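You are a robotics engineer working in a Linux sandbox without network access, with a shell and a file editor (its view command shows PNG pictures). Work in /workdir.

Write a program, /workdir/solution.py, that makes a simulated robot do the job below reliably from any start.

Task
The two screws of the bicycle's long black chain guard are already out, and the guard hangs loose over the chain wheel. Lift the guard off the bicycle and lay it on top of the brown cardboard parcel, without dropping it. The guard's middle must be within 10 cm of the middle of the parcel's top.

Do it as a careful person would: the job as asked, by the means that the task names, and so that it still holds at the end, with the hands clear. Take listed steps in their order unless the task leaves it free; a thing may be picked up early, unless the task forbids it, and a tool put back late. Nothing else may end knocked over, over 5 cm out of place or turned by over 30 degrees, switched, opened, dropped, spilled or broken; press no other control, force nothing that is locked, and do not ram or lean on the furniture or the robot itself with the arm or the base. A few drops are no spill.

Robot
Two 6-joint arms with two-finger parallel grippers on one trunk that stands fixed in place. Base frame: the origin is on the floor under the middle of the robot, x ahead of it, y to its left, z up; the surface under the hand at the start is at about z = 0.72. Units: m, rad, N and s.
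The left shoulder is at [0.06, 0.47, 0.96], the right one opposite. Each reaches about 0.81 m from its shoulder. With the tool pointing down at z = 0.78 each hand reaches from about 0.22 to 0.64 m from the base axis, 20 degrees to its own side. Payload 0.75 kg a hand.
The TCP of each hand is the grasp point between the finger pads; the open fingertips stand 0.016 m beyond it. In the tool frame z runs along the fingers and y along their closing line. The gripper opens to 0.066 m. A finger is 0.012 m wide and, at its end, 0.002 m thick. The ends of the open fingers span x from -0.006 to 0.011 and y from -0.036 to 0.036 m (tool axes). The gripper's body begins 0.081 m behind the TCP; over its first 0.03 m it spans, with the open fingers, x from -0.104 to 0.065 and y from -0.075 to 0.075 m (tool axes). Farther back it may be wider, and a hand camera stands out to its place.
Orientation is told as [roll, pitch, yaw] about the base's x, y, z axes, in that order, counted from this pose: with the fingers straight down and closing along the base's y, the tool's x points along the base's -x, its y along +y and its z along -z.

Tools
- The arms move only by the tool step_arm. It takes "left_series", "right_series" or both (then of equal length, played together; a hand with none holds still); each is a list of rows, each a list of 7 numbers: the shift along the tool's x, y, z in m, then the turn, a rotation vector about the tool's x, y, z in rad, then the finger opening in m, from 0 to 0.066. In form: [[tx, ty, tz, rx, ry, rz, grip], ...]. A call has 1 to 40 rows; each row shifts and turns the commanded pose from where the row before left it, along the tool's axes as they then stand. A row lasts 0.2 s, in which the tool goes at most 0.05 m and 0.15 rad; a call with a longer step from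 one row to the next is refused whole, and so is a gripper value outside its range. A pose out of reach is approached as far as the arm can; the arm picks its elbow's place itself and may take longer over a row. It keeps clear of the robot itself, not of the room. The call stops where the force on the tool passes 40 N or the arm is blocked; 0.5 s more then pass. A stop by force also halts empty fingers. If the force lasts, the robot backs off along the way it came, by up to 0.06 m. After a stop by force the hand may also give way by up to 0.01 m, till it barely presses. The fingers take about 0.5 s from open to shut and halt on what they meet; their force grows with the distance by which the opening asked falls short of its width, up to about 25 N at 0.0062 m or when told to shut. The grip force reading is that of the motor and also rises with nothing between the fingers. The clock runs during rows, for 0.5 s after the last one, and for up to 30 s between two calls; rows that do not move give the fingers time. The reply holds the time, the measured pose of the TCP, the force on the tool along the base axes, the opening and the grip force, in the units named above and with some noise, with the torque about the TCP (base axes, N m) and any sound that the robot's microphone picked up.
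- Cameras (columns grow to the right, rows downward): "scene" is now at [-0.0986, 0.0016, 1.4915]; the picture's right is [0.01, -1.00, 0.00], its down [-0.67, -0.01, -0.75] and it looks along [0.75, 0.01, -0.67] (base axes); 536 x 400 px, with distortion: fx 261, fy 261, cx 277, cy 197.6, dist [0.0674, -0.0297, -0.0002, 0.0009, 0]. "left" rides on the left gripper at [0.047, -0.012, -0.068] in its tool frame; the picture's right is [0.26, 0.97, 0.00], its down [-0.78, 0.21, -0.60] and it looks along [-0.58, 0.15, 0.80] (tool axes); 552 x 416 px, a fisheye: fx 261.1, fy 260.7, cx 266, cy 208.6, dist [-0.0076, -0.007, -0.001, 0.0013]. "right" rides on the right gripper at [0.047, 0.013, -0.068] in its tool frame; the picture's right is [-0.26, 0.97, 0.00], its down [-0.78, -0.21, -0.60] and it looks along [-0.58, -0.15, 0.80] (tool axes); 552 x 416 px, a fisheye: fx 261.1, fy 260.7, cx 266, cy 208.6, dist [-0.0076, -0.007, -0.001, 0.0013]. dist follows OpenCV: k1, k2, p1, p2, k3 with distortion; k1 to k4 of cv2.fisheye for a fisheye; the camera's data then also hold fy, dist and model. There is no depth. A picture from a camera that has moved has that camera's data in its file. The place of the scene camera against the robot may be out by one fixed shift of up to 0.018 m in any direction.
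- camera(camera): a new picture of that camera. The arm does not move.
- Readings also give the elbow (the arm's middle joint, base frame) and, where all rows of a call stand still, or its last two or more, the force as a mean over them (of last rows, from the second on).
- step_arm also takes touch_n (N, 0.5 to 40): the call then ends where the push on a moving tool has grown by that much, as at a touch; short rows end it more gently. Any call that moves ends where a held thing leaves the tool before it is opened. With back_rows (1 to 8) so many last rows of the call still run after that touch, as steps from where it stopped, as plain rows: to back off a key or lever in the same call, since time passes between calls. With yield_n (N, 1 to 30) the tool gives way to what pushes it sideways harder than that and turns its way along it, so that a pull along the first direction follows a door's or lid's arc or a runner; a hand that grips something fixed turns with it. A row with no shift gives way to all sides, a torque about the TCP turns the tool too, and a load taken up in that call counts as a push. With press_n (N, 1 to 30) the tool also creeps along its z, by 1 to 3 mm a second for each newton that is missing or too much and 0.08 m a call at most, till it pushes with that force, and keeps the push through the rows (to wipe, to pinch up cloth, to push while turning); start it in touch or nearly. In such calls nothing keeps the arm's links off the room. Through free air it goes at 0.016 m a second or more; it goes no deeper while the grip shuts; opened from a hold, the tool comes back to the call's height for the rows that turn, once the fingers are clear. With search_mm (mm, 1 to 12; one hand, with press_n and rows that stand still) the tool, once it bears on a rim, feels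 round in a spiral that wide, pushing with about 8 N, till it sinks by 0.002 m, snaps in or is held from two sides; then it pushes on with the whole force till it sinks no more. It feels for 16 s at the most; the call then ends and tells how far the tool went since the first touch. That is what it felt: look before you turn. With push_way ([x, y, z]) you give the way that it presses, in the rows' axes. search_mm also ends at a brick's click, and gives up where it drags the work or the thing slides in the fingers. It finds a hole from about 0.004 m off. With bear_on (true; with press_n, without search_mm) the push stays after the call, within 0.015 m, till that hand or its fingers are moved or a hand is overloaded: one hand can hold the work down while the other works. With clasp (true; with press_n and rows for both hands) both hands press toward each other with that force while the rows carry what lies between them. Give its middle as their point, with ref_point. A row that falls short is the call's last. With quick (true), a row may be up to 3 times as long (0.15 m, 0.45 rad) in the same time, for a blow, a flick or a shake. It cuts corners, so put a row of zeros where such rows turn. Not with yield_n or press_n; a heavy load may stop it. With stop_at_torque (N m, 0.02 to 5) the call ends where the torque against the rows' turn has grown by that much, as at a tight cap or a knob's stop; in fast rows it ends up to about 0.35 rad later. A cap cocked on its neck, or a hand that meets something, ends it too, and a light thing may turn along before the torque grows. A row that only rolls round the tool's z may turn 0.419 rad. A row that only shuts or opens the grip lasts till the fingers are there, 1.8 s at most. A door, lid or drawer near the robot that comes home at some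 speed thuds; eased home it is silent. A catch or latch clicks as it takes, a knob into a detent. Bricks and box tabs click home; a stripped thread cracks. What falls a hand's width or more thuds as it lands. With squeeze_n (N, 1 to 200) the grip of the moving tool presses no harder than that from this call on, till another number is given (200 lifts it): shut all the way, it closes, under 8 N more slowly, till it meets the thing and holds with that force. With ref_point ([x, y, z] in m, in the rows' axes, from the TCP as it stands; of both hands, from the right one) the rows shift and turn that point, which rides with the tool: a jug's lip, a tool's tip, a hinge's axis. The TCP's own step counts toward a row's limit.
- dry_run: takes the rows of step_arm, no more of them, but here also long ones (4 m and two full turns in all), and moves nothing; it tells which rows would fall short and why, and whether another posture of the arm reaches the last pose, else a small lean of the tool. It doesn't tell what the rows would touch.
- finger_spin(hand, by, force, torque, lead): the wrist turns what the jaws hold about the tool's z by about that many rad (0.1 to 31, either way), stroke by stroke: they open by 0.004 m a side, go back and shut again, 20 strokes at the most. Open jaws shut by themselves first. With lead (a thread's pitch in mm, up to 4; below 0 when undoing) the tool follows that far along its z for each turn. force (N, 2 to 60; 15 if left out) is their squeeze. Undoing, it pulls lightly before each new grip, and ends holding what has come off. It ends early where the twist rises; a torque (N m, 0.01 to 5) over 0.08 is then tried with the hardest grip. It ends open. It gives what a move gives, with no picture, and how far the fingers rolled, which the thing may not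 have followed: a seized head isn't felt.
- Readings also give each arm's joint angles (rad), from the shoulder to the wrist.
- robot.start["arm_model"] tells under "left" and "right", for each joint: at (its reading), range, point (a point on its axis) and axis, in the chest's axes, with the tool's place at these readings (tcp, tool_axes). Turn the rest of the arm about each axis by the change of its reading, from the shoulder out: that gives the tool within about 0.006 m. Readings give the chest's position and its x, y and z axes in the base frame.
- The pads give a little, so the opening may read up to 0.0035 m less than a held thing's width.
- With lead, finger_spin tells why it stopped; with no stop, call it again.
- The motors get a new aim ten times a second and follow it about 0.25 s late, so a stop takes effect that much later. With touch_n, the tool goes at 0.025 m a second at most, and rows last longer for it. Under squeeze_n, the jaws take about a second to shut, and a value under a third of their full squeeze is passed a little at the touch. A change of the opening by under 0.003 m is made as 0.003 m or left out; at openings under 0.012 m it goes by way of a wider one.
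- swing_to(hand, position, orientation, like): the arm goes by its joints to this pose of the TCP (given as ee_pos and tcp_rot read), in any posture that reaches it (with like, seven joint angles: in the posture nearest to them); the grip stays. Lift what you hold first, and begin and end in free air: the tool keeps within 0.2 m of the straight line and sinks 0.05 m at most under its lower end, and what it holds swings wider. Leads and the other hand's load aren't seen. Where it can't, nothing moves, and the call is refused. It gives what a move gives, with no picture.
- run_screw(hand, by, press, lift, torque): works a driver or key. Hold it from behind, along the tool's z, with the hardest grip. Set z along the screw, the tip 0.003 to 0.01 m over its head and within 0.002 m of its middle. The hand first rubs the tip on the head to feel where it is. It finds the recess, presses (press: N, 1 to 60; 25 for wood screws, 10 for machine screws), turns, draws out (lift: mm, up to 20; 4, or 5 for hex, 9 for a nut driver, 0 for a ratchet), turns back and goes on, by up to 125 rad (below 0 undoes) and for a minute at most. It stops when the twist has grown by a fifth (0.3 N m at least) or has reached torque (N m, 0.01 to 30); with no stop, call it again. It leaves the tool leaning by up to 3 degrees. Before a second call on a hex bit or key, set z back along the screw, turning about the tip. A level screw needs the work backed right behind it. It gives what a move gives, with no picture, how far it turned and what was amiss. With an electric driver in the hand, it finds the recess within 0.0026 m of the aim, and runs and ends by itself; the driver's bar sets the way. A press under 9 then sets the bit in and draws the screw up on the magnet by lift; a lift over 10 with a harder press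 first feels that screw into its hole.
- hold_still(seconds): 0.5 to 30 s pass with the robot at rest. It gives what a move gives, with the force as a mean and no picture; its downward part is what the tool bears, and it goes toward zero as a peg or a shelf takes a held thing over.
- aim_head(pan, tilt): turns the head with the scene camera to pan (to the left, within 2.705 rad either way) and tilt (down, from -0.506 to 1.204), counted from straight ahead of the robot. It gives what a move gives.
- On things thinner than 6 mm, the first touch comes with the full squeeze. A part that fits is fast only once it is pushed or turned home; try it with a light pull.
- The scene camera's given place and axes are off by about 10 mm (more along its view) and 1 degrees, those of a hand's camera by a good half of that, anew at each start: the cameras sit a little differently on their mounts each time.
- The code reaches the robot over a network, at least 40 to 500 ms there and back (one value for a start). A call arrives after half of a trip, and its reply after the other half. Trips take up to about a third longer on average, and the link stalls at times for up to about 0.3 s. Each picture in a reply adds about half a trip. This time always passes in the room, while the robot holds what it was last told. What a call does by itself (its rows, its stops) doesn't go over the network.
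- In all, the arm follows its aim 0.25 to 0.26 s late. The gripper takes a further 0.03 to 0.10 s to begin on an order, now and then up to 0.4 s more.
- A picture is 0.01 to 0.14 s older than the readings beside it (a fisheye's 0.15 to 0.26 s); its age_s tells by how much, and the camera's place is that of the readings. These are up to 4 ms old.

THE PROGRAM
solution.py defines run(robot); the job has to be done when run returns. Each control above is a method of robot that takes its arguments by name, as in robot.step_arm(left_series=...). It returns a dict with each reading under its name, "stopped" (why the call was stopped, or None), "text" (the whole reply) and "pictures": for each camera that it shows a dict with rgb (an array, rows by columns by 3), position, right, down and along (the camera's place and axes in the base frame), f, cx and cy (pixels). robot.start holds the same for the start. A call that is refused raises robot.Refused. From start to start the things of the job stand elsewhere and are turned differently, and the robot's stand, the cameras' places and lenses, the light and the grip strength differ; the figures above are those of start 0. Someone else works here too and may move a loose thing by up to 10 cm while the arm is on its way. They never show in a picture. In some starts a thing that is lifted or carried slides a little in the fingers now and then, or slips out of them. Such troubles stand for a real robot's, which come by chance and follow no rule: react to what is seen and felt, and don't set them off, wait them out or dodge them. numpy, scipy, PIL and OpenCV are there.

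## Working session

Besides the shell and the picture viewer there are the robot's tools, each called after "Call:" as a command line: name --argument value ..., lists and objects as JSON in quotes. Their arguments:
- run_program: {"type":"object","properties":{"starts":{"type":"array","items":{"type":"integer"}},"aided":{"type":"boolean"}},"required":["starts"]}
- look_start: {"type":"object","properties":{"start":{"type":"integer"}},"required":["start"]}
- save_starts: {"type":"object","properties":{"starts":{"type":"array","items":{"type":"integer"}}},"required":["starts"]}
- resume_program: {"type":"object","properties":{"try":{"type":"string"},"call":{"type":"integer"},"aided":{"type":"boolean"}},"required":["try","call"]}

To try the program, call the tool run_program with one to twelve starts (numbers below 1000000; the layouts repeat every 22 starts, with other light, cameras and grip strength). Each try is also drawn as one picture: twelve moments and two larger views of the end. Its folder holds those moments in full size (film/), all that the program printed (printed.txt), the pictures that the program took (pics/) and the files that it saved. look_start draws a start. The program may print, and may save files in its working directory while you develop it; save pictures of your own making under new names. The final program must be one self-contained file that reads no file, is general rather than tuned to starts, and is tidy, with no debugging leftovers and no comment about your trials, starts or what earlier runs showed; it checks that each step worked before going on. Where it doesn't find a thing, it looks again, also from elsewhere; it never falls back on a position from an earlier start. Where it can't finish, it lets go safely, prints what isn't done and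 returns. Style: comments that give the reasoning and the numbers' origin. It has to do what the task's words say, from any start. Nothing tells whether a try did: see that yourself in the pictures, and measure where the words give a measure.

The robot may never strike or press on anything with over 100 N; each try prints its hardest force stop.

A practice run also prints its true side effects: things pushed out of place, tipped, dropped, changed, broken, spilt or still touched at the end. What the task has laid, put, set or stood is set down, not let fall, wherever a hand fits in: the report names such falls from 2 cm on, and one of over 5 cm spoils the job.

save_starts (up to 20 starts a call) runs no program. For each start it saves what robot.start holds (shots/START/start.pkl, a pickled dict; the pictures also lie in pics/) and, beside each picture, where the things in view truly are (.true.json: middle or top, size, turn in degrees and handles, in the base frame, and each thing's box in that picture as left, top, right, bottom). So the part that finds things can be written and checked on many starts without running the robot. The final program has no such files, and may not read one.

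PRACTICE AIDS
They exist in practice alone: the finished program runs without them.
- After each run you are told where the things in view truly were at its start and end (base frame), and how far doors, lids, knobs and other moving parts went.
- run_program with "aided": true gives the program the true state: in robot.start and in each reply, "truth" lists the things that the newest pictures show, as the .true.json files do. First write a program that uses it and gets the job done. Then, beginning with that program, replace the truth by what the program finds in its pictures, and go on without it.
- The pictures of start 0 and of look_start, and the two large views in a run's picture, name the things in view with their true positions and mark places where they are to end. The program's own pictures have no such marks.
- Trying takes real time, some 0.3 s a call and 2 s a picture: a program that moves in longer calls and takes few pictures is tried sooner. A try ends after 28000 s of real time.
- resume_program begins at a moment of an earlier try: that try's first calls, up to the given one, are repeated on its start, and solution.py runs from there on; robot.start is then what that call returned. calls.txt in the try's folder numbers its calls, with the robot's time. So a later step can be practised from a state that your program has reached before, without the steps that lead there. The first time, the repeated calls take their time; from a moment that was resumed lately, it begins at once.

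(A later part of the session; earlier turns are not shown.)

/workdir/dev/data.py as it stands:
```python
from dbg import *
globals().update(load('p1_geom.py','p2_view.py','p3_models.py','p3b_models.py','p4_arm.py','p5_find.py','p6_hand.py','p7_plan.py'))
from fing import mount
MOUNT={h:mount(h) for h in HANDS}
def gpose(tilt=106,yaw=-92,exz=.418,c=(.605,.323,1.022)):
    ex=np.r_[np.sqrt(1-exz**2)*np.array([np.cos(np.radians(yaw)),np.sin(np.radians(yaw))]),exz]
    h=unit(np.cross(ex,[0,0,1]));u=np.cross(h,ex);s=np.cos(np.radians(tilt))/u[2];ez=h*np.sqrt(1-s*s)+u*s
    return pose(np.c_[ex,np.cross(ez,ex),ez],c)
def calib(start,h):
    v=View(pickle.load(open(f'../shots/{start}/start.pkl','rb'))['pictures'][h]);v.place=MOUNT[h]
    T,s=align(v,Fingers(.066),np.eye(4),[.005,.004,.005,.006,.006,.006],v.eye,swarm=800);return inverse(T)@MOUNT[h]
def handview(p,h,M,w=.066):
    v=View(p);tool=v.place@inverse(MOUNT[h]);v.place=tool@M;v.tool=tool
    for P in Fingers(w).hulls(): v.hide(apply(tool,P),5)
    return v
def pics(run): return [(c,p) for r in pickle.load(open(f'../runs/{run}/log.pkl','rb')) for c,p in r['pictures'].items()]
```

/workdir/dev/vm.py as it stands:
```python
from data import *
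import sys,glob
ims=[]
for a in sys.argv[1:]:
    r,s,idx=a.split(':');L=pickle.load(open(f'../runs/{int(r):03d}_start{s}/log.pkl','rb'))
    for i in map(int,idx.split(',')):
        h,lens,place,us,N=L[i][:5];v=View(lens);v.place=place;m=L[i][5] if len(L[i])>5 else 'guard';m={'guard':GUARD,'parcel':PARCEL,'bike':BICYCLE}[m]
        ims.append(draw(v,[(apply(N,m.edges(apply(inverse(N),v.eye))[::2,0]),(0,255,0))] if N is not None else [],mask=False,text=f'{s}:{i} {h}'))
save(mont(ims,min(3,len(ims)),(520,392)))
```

Call:
run_program --starts '[22,50,66,5,7,3,1,15]' --aided true

```text
start 22: the program ran to its end; ended at 29 s after 17 calls; force stops 0; side effects: bicycle is still touched; picture: runs/020_start22/film.png
truly, at the start (base frame, m): chain guard middle [0.605, 0.323, 1.022], turned -92.0 degrees; parcel middle [0.441, -0.056, 0.795], turned 61.0 degrees; rear guard bracket middle [0.599, 0.437, 1.11], turned to 0.0 degrees (shut 0.0, open 0.0); right pedal middle [0.512, 0.332, 0.942], turned to 0.0 degrees (shut 0.0, open 360.0); front wheel middle [0.622, -0.421, 1.063], turned to -0.6 degrees (shut 0.0, open 360.0); rear sprocket middle [0.615, 0.697, 1.112], turned to -2.3 degrees (shut 0.0, open 360.0); rear brake stirrup middle [0.659, 0.342, 1.053], slid to -0.0 (shut 0.0, open 0.004); rear wheel middle [0.662, 0.697, 1.112], turned to 0.0 degrees (shut 0.0, open 360.0); flat screwdriver middle [0.406, -0.474, 0.731], turned -30.0 degrees
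truly, at the end (base frame, m): chain guard middle [0.607, 0.323, 1.022], turned -92.0 degrees; parcel middle [0.441, -0.056, 0.795], turned 61.0 degrees; rear guard bracket middle [0.601, 0.437, 1.111], turned to -0.0 degrees (shut 0.0, open 0.0); rear brake stirrup middle [0.661, 0.342, 1.053], slid to -0.0 (shut 0.0, open 0.004); pedal crank middle [0.65, 0.197, 1.058], turned to -1.4 degrees (shut 0.0, open 360.0); right pedal middle [0.513, 0.331, 0.942], turned to 0.0 degrees (shut 0.0, open 360.0); lower bell crank middle [0.64, 0.134, 1.101], turned to -0.0 degrees (shut -1.0, open 5.0); bicycle middle [0.665, 0.424, 1.34], turned -90.0 degrees; front wheel middle [0.624, -0.421, 1.063], turned to -0.6 degrees (shut 0.0, open 360.0); rear wheel middle [0.663, 0.697, 1.113], turned to 0.0 degrees (shut 0.0, open 360.0); long brake rod middle [0.642, 0.015, 1.269], slid to -0.0 (shut -0.001, open 0.005); left pedal middle [0.813, 0.063, 1.175], turned to 0.0 degrees (shut 0.0, open 360.0); bicycle stand middle [0.662, 0.68, 0.887], turned to -0.0 degrees (shut 0.0, open 72.0); flat screwdriver middle [0.406, -0.474, 0.731], turned -30.0 degrees; pliers handle middle [0.737, 0.436, 0.729], turned to -0.0 degrees (shut -13.0, open 22.0); brown rag middle [0.624, 0.564, 0.735], its own corners [[0.673, 0.585, 0.721], [0.655, 0.665, 0.72], [0.601, 0.58, 0.721], [0.684, 0.513, 0.722]], 25% lying open
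truly, parts that move: rear guard bracket turns from 0 (shut) to 0 (open) degrees: 0 at the start, 0 to 0 on the way, -0 at the end; right pedal turns from 0 (shut) to 360 (open) degrees: 0 at the start, 0 to 0 on the way, 0 at the end; front wheel turns from 0 (shut) to 360 (open) degrees: -0.6 at the start, -0.6 to -0.6 on the way, -0.6 at the end; rear sprocket turns from 0 (shut) to 360 (open) degrees: -2.3 at the start, -3.4 to -2.3 on the way, -3.4 at the end; rear brake stirrup slides from 0 (shut) to 4 (open) mm: -0 at the start, -0 to -0 on the way, -0 at the end; rear wheel turns from 0 (shut) to 360 (open) degrees: 0 at the start, 0 to 0 on the way, 0 at the end; pedal crank turns from 0 (shut) to 360 (open) degrees: -1 at the start, -1.4 to -1 on the way, -1.4 at the end; long brake rod slides from -1 (shut) to 5 (open) mm: -0 at the start, -0 to -0 on the way, -0 at the end
left 1 42
None None None

start 50: the program ran to its end; ended at 28 s after 14 calls; force stops 0; side effects: none; picture: runs/020_start50/film.png
truly, at the start (base frame, m): chain guard middle [0.655, 0.273, 1.022], turned -92.0 degrees; parcel middle [0.466, -0.122, 0.795], turned -155.0 degrees; rear guard bracket middle [0.649, 0.387, 1.11], turned to 0.0 degrees (shut 0.0, open 0.0); front wheel middle [0.672, -0.471, 1.063], turned to -0.6 degrees (shut 0.0, open 360.0); right pedal middle [0.562, 0.282, 0.942], turned to 0.0 degrees (shut 0.0, open 360.0); stand catch middle [0.63, 0.681, 1.092], turned to -0.0 degrees (shut 0.0, open 90.0); rear sprocket middle [0.665, 0.647, 1.112], turned to -2.3 degrees (shut 0.0, open 360.0); flat screwdriver middle [0.456, -0.524, 0.731], turned -30.0 degrees; rear wheel middle [0.712, 0.647, 1.112], turned to 0.0 degrees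 (shut 0.0, open 360.0)
truly, at the end (base frame, m): chain guard middle [0.655, 0.273, 1.022], turned -92.0 degrees; parcel middle [0.466, -0.122, 0.795], turned -155.0 degrees; rear guard bracket middle [0.649, 0.387, 1.11], turned to 0.0 degrees (shut 0.0, open 0.0); rear brake stirrup middle [0.709, 0.292, 1.053], slid to -0.0 (shut 0.0, open 0.004); pedal crank middle [0.699, 0.147, 1.058], turned to -1.0 degrees (shut 0.0, open 360.0); right pedal middle [0.562, 0.282, 0.942], turned to 0.0 degrees (shut 0.0, open 360.0); lower bell crank middle [0.688, 0.084, 1.101], turned to -0.0 degrees (shut -1.0, open 5.0); bicycle middle [0.712, 0.374, 1.34], turned -90.0 degrees; long brake rod middle [0.689, -0.035, 1.269], slid to -0.0 (shut -0.001, open 0.005); left pedal middle [0.861, 0.012, 1.174], turned to 0.0 degrees (shut 0.0, open 360.0); rear sprocket middle [0.665, 0.647, 1.112], turned to -2.3 degrees (shut 0.0, open 360.0); rear wheel middle [0.712, 0.647, 1.112], turned to 0.0 degrees (shut 0.0, open 360.0); front wheel middle [0.672, -0.471, 1.063], turned to -0.6 degrees (shut 0.0, open 360.0); stand catch middle [0.63, 0.681, 1.092], turned to -0.0 degrees (shut 0.0, open 90.0); bicycle stand middle [0.711, 0.63, 0.887], turned to -0.0 degrees (shut 0.0, open 72.0); flat screwdriver middle [0.456, -0.524, 0.731], turned -30.0 degrees
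truly, parts that move: rear guard bracket turns from 0 (shut) to 0 (open) degrees: 0 at the start, 0 to 0 on the way, 0 at the end; front wheel turns from 0 (shut) to 360 (open) degrees: -0.6 at the start, -0.6 to -0.6 on the way, -0.6 at the end; right pedal turns from 0 (shut) to 360 (open) degrees: 0 at the start, 0 to 0 on the way, 0 at the end; stand catch turns from 0 (shut) to 90 (open) degrees: -0 at the start, -0 to -0 on the way, -0 at the end; rear sprocket turns from 0 (shut) to 360 (open) degrees: -2.3 at the start, -2.3 to -2.3 on the way, -2.3 at the end; rear wheel turns from 0 (shut) to 360 (open) degrees: 0 at the start, 0 to 0 on the way, 0 at the end; rear brake stirrup slides from 0 (shut) to 4 (open) mm: -0 at the start, -0 to -0 on the way, -0 at the end; pedal crank turns from 0 (shut) to 360 (open) degrees: -1 at the start, -1 to -1 on the way, -1 at the end
left 1 42
None None None

start 66: the program ran to its end; ended at 30 s after 15 calls; force stops 1, the hardest at 40 N; side effects: bicycle is still touched; picture: runs/020_start66/film.png
truly, at the start (base frame, m): chain guard middle [0.605, 0.323, 1.022], turned -92.0 degrees; parcel middle [0.441, -0.056, 0.795], turned 61.0 degrees; rear guard bracket middle [0.599, 0.437, 1.11], turned to 0.0 degrees (shut 0.0, open 0.0); right pedal middle [0.512, 0.332, 0.942], turned to 0.0 degrees (shut 0.0, open 360.0); front wheel middle [0.622, -0.421, 1.063], turned to -0.6 degrees (shut 0.0, open 360.0); rear sprocket middle [0.615, 0.697, 1.112], turned to -2.3 degrees (shut 0.0, open 360.0); rear brake stirrup middle [0.659, 0.342, 1.053], slid to -0.0 (shut 0.0, open 0.004); rear wheel middle [0.662, 0.697, 1.112], turned to 0.0 degrees (shut 0.0, open 360.0); flat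 screwdriver middle [0.406, -0.474, 0.731], turned -30.0 degrees
truly, at the end (base frame, m): chain guard middle [0.606, 0.323, 1.022], turned -92.0 degrees; parcel middle [0.441, -0.056, 0.795], turned 61.0 degrees; rear brake stirrup middle [0.66, 0.342, 1.053], slid to -0.0 (shut 0.0, open 0.004); rear guard bracket middle [0.6, 0.437, 1.11], turned to -0.0 degrees (shut 0.0, open 0.0); pedal crank middle [0.65, 0.197, 1.058], turned to -1.4 degrees (shut 0.0, open 360.0); right pedal middle [0.513, 0.331, 0.941], turned to 0.0 degrees (shut 0.0, open 360.0); lower bell crank middle [0.639, 0.134, 1.101], turned to -0.0 degrees (shut -1.0, open 5.0); bicycle middle [0.663, 0.424, 1.34], turned -90.0 degrees; front wheel middle [0.623, -0.421, 1.063], turned to -0.6 degrees (shut 0.0, open 360.0); long brake rod middle [0.64, 0.015, 1.269], slid to -0.0 (shut -0.001, open 0.005); left pedal middle [0.812, 0.063, 1.175], turned to 0.0 degrees (shut 0.0, open 360.0); rear wheel middle [0.663, 0.697, 1.112], turned to 0.0 degrees (shut 0.0, open 360.0); bicycle stand middle [0.662, 0.68, 0.887], turned to -0.0 degrees (shut 0.0, open 72.0); flat screwdriver middle [0.406, -0.474, 0.731], turned -30.0 degrees; pliers handle middle [0.737, 0.436, 0.729], turned to -0.0 degrees (shut -13.0, open 22.0)
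truly, parts that move: rear guard bracket turns from 0 (shut) to 0 (open) degrees: 0 at the start, 0 to 0 on the way, -0 at the end; right pedal turns from 0 (shut) to 360 (open) degrees: 0 at the start, 0 to 0 on the way, 0 at the end; front wheel turns from 0 (shut) to 360 (open) degrees: -0.6 at the start, -0.6 to -0.6 on the way, -0.6 at the end; rear sprocket turns from 0 (shut) to 360 (open) degrees: -2.3 at the start, -3.3 to -2.3 on the way, -3.3 at the end; rear brake stirrup slides from 0 (shut) to 4 (open) mm: -0 at the start, -0 to -0 on the way, -0 at the end; rear wheel turns from 0 (shut) to 360 (open) degrees: 0 at the start, 0 to 0 on the way, 0 at the end; pedal crank turns from 0 (shut) to 360 (open) degrees: -1 at the start, -1.4 to -1 on the way, -1.4 at the end; long brake rod slides from -1 (shut) to 5 (open) mm: -0 at the start, -0 to -0 on the way, -0 at the end
left 1 42
None None stopped in row 14 (left hand): the force on the tool passed its limit at 40 N (the readings are from after the stop); the commanded pose is now the measured one

start 5: the program crashed; ended at 6 s after 2 calls; force stops 0; side effects: none; picture: runs/020_start5/film.png
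truly, at the start (base frame, m): chain guard middle [0.657, -0.129, 1.022], turned -137.0 degrees; parcel middle [0.402, -0.173, 0.795], turned -128.0 degrees; long brake rod middle [0.462, -0.371, 1.269], slid to -0.0 (shut -0.001, open 0.005); front wheel middle [0.142, -0.667, 1.063], turned to -0.6 degrees (shut 0.0, open 360.0); left pedal middle [0.618, -0.459, 1.174], turned to 0.0 degrees (shut 0.0, open 360.0); pedal crank middle [0.598, -0.249, 1.058], turned to -1.0 degrees (shut 0.0, open 360.0); handlebar middle [0.37, -0.516, 1.536], turned to -41.6 degrees (shut -62.0, open 62.0)
truly, at the end (base frame, m): chain guard middle [0.657, -0.129, 1.022], turned -137.0 degrees; parcel middle [0.402, -0.173, 0.795], turned -128.0 degrees; long brake rod middle [0.462, -0.371, 1.269], slid to -0.0 (shut -0.001, open 0.005); front wheel middle [0.142, -0.667, 1.063], turned to -0.6 degrees (shut 0.0, open 360.0); left pedal middle [0.618, -0.459, 1.174], turned to 0.0 degrees (shut 0.0, open 360.0); pedal crank middle [0.598, -0.249, 1.058], turned to -1.0 degrees (shut 0.0, open 360.0); handlebar middle [0.37, -0.516, 1.536], turned to -41.6 degrees (shut -62.0, open 62.0)
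truly, parts that move: long brake rod slides from -1 (shut) to 5 (open) mm: -0 at the start, -0 to -0 on the way, -0 at the end; front wheel turns from 0 (shut) to 360 (open) degrees: -0.6 at the start, -0.6 to -0.6 on the way, -0.6 at the end; left pedal turns from 0 (shut) to 360 (open) degrees: 0 at the start, 0 to 0 on the way, 0 at the end; pedal crank turns from 0 (shut) to 360 (open) degrees: -1 at the start, -1 to -1 on the way, -1 at the end; handlebar turns from -62 (shut) to 62 (open) degrees: -41.6 at the start, -41.6 to -41.6 on the way, -41.6 at the end
left 1 0
Traceback (most recent call last):
  File "solution.py", line 1304, in run
    if first: job.travel(hand,arm,goal,job.room(hand,guard=True));first=False
              ~~~~~~~~~~^^^^^^^^^^^^^^^^^^^^^^^^^^^^^^^^^^^^^^^^^
  File "solution.py", line 1155, in travel
    raise Setback("there is no free way for the arm")
<run_path>.Setback: there is no free way for the arm

start 7: the program crashed; ended at 6 s after 2 calls; force stops 0; side effects: none; picture: runs/020_start7/film.png
truly, at the start (base frame, m): chain guard middle [0.624, 0.162, 1.022], turned -47.0 degrees; parcel middle [0.685, -0.166, 0.795], turned -137.0 degrees; bicycle stand middle [0.411, 0.453, 0.887], turned to -0.0 degrees (shut 0.0, open 72.0); brown rag middle [0.467, 0.345, 0.735], its own corners [[0.486, 0.395, 0.721], [0.418, 0.438, 0.72], [0.439, 0.34, 0.721], [0.545, 0.351, 0.722]], 25% lying open; short screw middle [0.585, 0.376, 0.724], turned -15.0 degrees; stand catch middle [0.317, 0.432, 1.092], turned to -0.0 degrees (shut 0.0, open 90.0); pliers handle middle [0.637, 0.335, 0.729], turned to -0.0 degrees (shut -13.0, open 22.0); combination pliers middle [0.651, 0.36, 0.728], turned -45.0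 degrees; rear sprocket middle [0.366, 0.433, 1.112], turned to -2.3 degrees (shut 0.0, open 360.0); rear wheel middle [0.399, 0.466, 1.112], turned to 0.0 degrees (shut 0.0, open 360.0); right pedal middle [0.552, 0.102, 0.942], turned to 0.0 degrees (shut 0.0, open 360.0)
truly, at the end (base frame, m): chain guard middle [0.624, 0.162, 1.022], turned -47.0 degrees; parcel middle [0.685, -0.166, 0.795], turned -137.0 degrees; bicycle stand middle [0.411, 0.453, 0.887], turned to -0.0 degrees (shut 0.0, open 72.0); brown rag middle [0.467, 0.345, 0.735], its own corners [[0.486, 0.395, 0.721], [0.418, 0.438, 0.72], [0.439, 0.34, 0.721], [0.545, 0.351, 0.722]], 25% lying open; short screw middle [0.585, 0.376, 0.724], turned -15.0 degrees; stand catch middle [0.317, 0.432, 1.092], turned to -0.0 degrees (shut 0.0, open 90.0); pliers handle middle [0.637, 0.335, 0.729], turned to -0.0 degrees (shut -13.0, open 22.0); combination pliers middle [0.651, 0.36, 0.728], turned -45.0 degrees; rear sprocket middle [0.366, 0.433, 1.112], turned to -2.3 degrees (shut 0.0, open 360.0); rear wheel middle [0.399, 0.466, 1.112], turned to 0.0 degrees (shut 0.0, open 360.0); right pedal middle [0.552, 0.102, 0.942], turned to 0.0 degrees (shut 0.0, open 360.0)
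truly, parts that move: bicycle stand turns from 0 (shut) to 72 (open) degrees: -0 at the start, -0 to -0 on the way, -0 at the end; stand catch turns from 0 (shut) to 90 (open) degrees: -0 at the start, -0 to -0 on the way, -0 at the end; pliers handle turns from -13 (shut) to 22 (open) degrees: -0 at the start, -0 to -0 on the way, -0 at the end; rear sprocket turns from 0 (shut) to 360 (open) degrees: -2.3 at the start, -2.3 to -2.3 on the way, -2.3 at the end; rear wheel turns from 0 (shut) to 360 (open) degrees: 0 at the start, 0 to 0 on the way, 0 at the end; right pedal turns from 0 (shut) to 360 (open) degrees: 0 at the start, 0 to 0 on the way, 0 at the end
left 1 46
Traceback (most recent call last):
  File "solution.py", line 1304, in run
    if first: job.travel(hand,arm,goal,job.room(hand,guard=True));first=False
              ~~~~~~~~~~^^^^^^^^^^^^^^^^^^^^^^^^^^^^^^^^^^^^^^^^^
  File "solution.py", line 1155, in travel
    raise Setback("there is no free way for the arm")
<run_path>.Setback: there is no free way for the arm

start 3: the program ran to its end; ended at 33 s after 15 calls; force stops 0; side effects: none; picture: runs/020_start3/film.png
truly, at the start (base frame, m): chain guard middle [0.705, 0.223, 1.022], turned -92.0 degrees; parcel middle [0.534, -0.097, 0.795], turned 102.0 degrees; stand catch middle [0.68, 0.631, 1.092], turned to -0.0 degrees (shut 0.0, open 90.0); rear guard bracket middle [0.699, 0.337, 1.11], turned to 0.0 degrees (shut 0.0, open 0.0); front wheel middle [0.722, -0.521, 1.063], turned to -0.6 degrees (shut 0.0, open 360.0); rear sprocket middle [0.715, 0.597, 1.112], turned to -2.3 degrees (shut 0.0, open 360.0); right pedal middle [0.612, 0.232, 0.942], turned to 0.0 degrees (shut 0.0, open 360.0)
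truly, at the end (base frame, m): chain guard middle [0.705, 0.223, 1.022], turned -92.0 degrees; parcel middle [0.534, -0.097, 0.795], turned 102.0 degrees; rear guard bracket middle [0.699, 0.337, 1.11], turned to 0.0 degrees (shut 0.0, open 0.0); rear brake stirrup middle [0.759, 0.242, 1.053], slid to -0.0 (shut 0.0, open 0.004); pedal crank middle [0.749, 0.097, 1.058], turned to -1.0 degrees (shut 0.0, open 360.0); right pedal middle [0.612, 0.232, 0.942], turned to 0.0 degrees (shut 0.0, open 360.0); bicycle middle [0.762, 0.324, 1.34], turned -90.0 degrees; rear sprocket middle [0.715, 0.597, 1.112], turned to -2.3 degrees (shut 0.0, open 360.0); rear wheel middle [0.762, 0.597, 1.112], turned to 0.0 degrees (shut 0.0, open 360.0); long brake rod middle [0.739, -0.085, 1.269], slid to -0.0 (shut -0.001, open 0.005); left pedal middle [0.911, -0.038, 1.174], turned to 0.0 degrees (shut 0.0, open 360.0); stand catch middle [0.68, 0.631, 1.092], turned to -0.0 degrees (shut 0.0, open 90.0); bicycle stand middle [0.761, 0.58, 0.887], turned to -0.0 degrees (shut 0.0, open 72.0); pliers handle middle [0.837, 0.336, 0.729], turned to -0.0 degrees (shut -13.0, open 22.0); front wheel middle [0.722, -0.521, 1.063], turned to -0.6 degrees (shut 0.0, open 360.0); brown rag middle [0.724, 0.464, 0.735], its own corners [[0.773, 0.485, 0.721], [0.755, 0.565, 0.72], [0.701, 0.48, 0.721], [0.784, 0.413, 0.722]], 25% lying open
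truly, parts that move: stand catch turns from 0 (shut) to 90 (open) degrees: -0 at the start, -0 to -0 on the way, -0 at the end; rear guard bracket turns from 0 (shut) to 0 (open) degrees: 0 at the start, 0 to 0 on the way, 0 at the end; front wheel turns from 0 (shut) to 360 (open) degrees: -0.6 at the start, -0.6 to -0.6 on the way, -0.6 at the end; rear sprocket turns from 0 (shut) to 360 (open) degrees: -2.3 at the start, -2.3 to -2.3 on the way, -2.3 at the end; right pedal turns from 0 (shut) to 360 (open) degrees: 0 at the start, 0 to 0 on the way, 0 at the end; rear brake stirrup slides from 0 (shut) to 4 (open) mm: -0 at the start, -0 to -0 on the way, -0 at the end; pedal crank turns from 0 (shut) to 360 (open) degrees: -1 at the start, -1 to -1 on the way, -1 at the end; long brake rod slides from -1 (shut) to 5 (open) mm: -0 at the start, -0 to -0 on the way, -0 at the end
left 1 73
None None None

start 1: the program ran to its end; ended at 33 s after 15 calls; force stops 0; side effects: none; picture: runs/020_start1/film.png
truly, at the start (base frame, m): chain guard middle [0.555, 0.073, 1.022], turned -92.0 degrees; parcel middle [0.374, -0.302, 0.795], turned 119.0 degrees; stand catch middle [0.53, 0.481, 1.092], turned to -0.0 degrees (shut 0.0, open 90.0); rear sprocket middle [0.565, 0.447, 1.112], turned to -2.3 degrees (shut 0.0, open 360.0); rear wheel middle [0.612, 0.447, 1.112], turned to 0.0 degrees (shut 0.0, open 360.0); front wheel middle [0.572, -0.671, 1.063], turned to -0.6 degrees (shut 0.0, open 360.0); rear guard bracket middle [0.549, 0.187, 1.11], turned to 0.0 degrees (shut 0.0, open 0.0); front brake stirrup middle [0.589, -0.498, 1.407], slid to -0.0 (shut 0.0, open 0.004); long brake rod middle [0.589, -0.235, 1.269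], slid to -0.0 (shut -0.001, open 0.005); bicycle stand middle [0.611, 0.43, 0.887], turned to -0.0 degrees (shut 0.0, open 72.0)
truly, at the end (base frame, m): chain guard middle [0.555, 0.073, 1.022], turned -92.0 degrees; parcel middle [0.374, -0.302, 0.795], turned 119.0 degrees; rear brake stirrup middle [0.609, 0.092, 1.053], slid to -0.0 (shut 0.0, open 0.004); rear guard bracket middle [0.549, 0.187, 1.11], turned to 0.0 degrees (shut 0.0, open 0.0); pedal crank middle [0.599, -0.053, 1.058], turned to -1.0 degrees (shut 0.0, open 360.0); right pedal middle [0.462, 0.082, 0.942], turned to 0.0 degrees (shut 0.0, open 360.0); lower bell crank middle [0.588, -0.116, 1.101], turned to -0.0 degrees (shut -1.0, open 5.0); bicycle middle [0.612, 0.174, 1.34], turned -90.0 degrees; long brake rod middle [0.589, -0.235, 1.269], slid to -0.0 (shut -0.001, open 0.005); front wheel middle [0.572, -0.671, 1.063], turned to -0.6 degrees (shut 0.0, open 360.0); left pedal middle [0.761, -0.188, 1.174], turned to 0.0 degrees (shut 0.0, open 360.0); rear sprocket middle [0.565, 0.447, 1.112], turned to -2.3 degrees (shut 0.0, open 360.0); front brake stirrup middle [0.589, -0.498, 1.407], slid to -0.0 (shut 0.0, open 0.004); rear wheel middle [0.612, 0.447, 1.112], turned to 0.0 degrees (shut 0.0, open 360.0); bicycle stand middle [0.611, 0.43, 0.887], turned to -0.0 degrees (shut 0.0, open 72.0); pliers handle middle [0.687, 0.186, 0.729], turned to -0.0 degrees (shut -13.0, open 22.0)
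truly, parts that move: stand catch turns from 0 (shut) to 90 (open) degrees: -0 at the start, -0 to -0 on the way, -0 at the end; rear sprocket turns from 0 (shut) to 360 (open) degrees: -2.3 at the start, -2.3 to -2.3 on the way, -2.3 at the end; rear wheel turns from 0 (shut) to 360 (open) degrees: 0 at the start, 0 to 0 on the way, 0 at the end; front wheel turns from 0 (shut) to 360 (open) degrees: -0.6 at the start, -0.6 to -0.6 on the way, -0.6 at the end; rear guard bracket turns from 0 (shut) to 0 (open) degrees: 0 at the start, 0 to 0 on the way, 0 at the end; front brake stirrup slides from 0 (shut) to 4 (open) mm: -0 at the start, -0 to -0 on the way, -0 at the end; long brake rod slides from -1 (shut) to 5 (open) mm: -0 at the start, -0 to -0 on the way, -0 at the end; bicycle stand turns from 0 (shut) to 72 (open) degrees: -0 at the start, -0 to -0 on the way, -0 at the end
left 1 43
None None None

start 15: the program ran to its end; ended at 27 s after 16 calls; force stops 0; side effects: none; picture: runs/020_start15/film.png
truly, at the start (base frame, m): chain guard middle [0.555, 0.273, 1.022], turned -92.0 degrees; parcel middle [0.485, 0.047, 0.795], turned -37.0 degrees; rear guard bracket middle [0.549, 0.387, 1.11], turned to 0.0 degrees (shut 0.0, open 0.0); front wheel middle [0.572, -0.471, 1.063], turned to -0.6 degrees (shut 0.0, open 360.0); rear sprocket middle [0.565, 0.647, 1.112], turned to -2.3 degrees (shut 0.0, open 360.0); right pedal middle [0.462, 0.282, 0.942], turned to 0.0 degrees (shut 0.0, open 360.0); rear wheel middle [0.612, 0.647, 1.112], turned to 0.0 degrees (shut 0.0, open 360.0); rear brake stirrup middle [0.609, 0.292, 1.053], slid to -0.0 (shut 0.0, open 0.004); front brake stirrup middle [0.589, -0.298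, 1.407], slid to -0.0 (shut 0.0, open 0.004); flat screwdriver middle [0.356, -0.524, 0.731], turned -30.0 degrees; bicycle middle [0.612, 0.374, 1.34], turned -90.0 degrees; bicycle stand middle [0.611, 0.63, 0.887], turned to -0.0 degrees (shut 0.0, open 72.0); rear guard screw middle [0.35, -0.35, 0.727], turned -90.0 degrees; pedal crank middle [0.599, 0.147, 1.058], turned to -1.0 degrees (shut 0.0, open 360.0)
truly, at the end (base frame, m): chain guard middle [0.555, 0.273, 1.022], turned -92.0 degrees; parcel middle [0.485, 0.047, 0.795], turned -37.0 degrees; rear brake stirrup middle [0.609, 0.292, 1.053], slid to -0.0 (shut 0.0, open 0.004); pedal crank middle [0.599, 0.147, 1.058], turned to -1.0 degrees (shut 0.0, open 360.0); right pedal middle [0.462, 0.282, 0.942], turned to 0.0 degrees (shut 0.0, open 360.0); front wheel middle [0.572, -0.471, 1.063], turned to -0.6 degrees (shut 0.0, open 360.0); bicycle middle [0.612, 0.374, 1.34], turned -90.0 degrees; long brake rod middle [0.589, -0.035, 1.269], slid to -0.0 (shut -0.001, open 0.005); left pedal middle [0.761, 0.012, 1.174], turned to 0.0 degrees (shut 0.0, open 360.0); rear sprocket middle [0.565, 0.647, 1.112], turned to -2.3 degrees (shut 0.0, open 360.0); rear wheel middle [0.612, 0.647, 1.112], turned to 0.0 degrees (shut 0.0, open 360.0); front brake stirrup middle [0.589, -0.298, 1.407], slid to -0.0 (shut 0.0, open 0.004); flat screwdriver middle [0.356, -0.524, 0.731], turned -30.0 degrees; bicycle stand middle [0.611, 0.63, 0.887], turned to -0.0 degrees (shut 0.0, open 72.0); pliers handle middle [0.687, 0.386, 0.729], turned to -0.0 degrees (shut -13.0, open 22.0)
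truly, parts that move: rear guard bracket turns from 0 (shut) to 0 (open) degrees: 0 at the start, 0 to 0 on the way, 0 at the end; front wheel turns from 0 (shut) to 360 (open) degrees: -0.6 at the start, -0.6 to -0.6 on the way, -0.6 at the end; rear sprocket turns from 0 (shut) to 360 (open) degrees: -2.3 at the start, -2.3 to -2.3 on the way, -2.3 at the end; right pedal turns from 0 (shut) to 360 (open) degrees: 0 at the start, 0 to 0 on the way, 0 at the end; rear wheel turns from 0 (shut) to 360 (open) degrees: 0 at the start, 0 to 0 on the way, 0 at the end; rear brake stirrup slides from 0 (shut) to 4 (open) mm: -0 at the start, -0 to -0 on the way, -0 at the end; front brake stirrup slides from 0 (shut) to 4 (open) mm: -0 at the start, -0 to -0 on the way, -0 at the end; bicycle stand turns from 0 (shut) to 72 (open) degrees: -0 at the start, -0 to -0 on the way, -0 at the end
left 1 41
None None None
```

```bash
cd /workdir/dev; python3 vm.py 20:22:0,1,2 20:50:0,1,2 20:1:0,1,2
```

```text
(no output)
```

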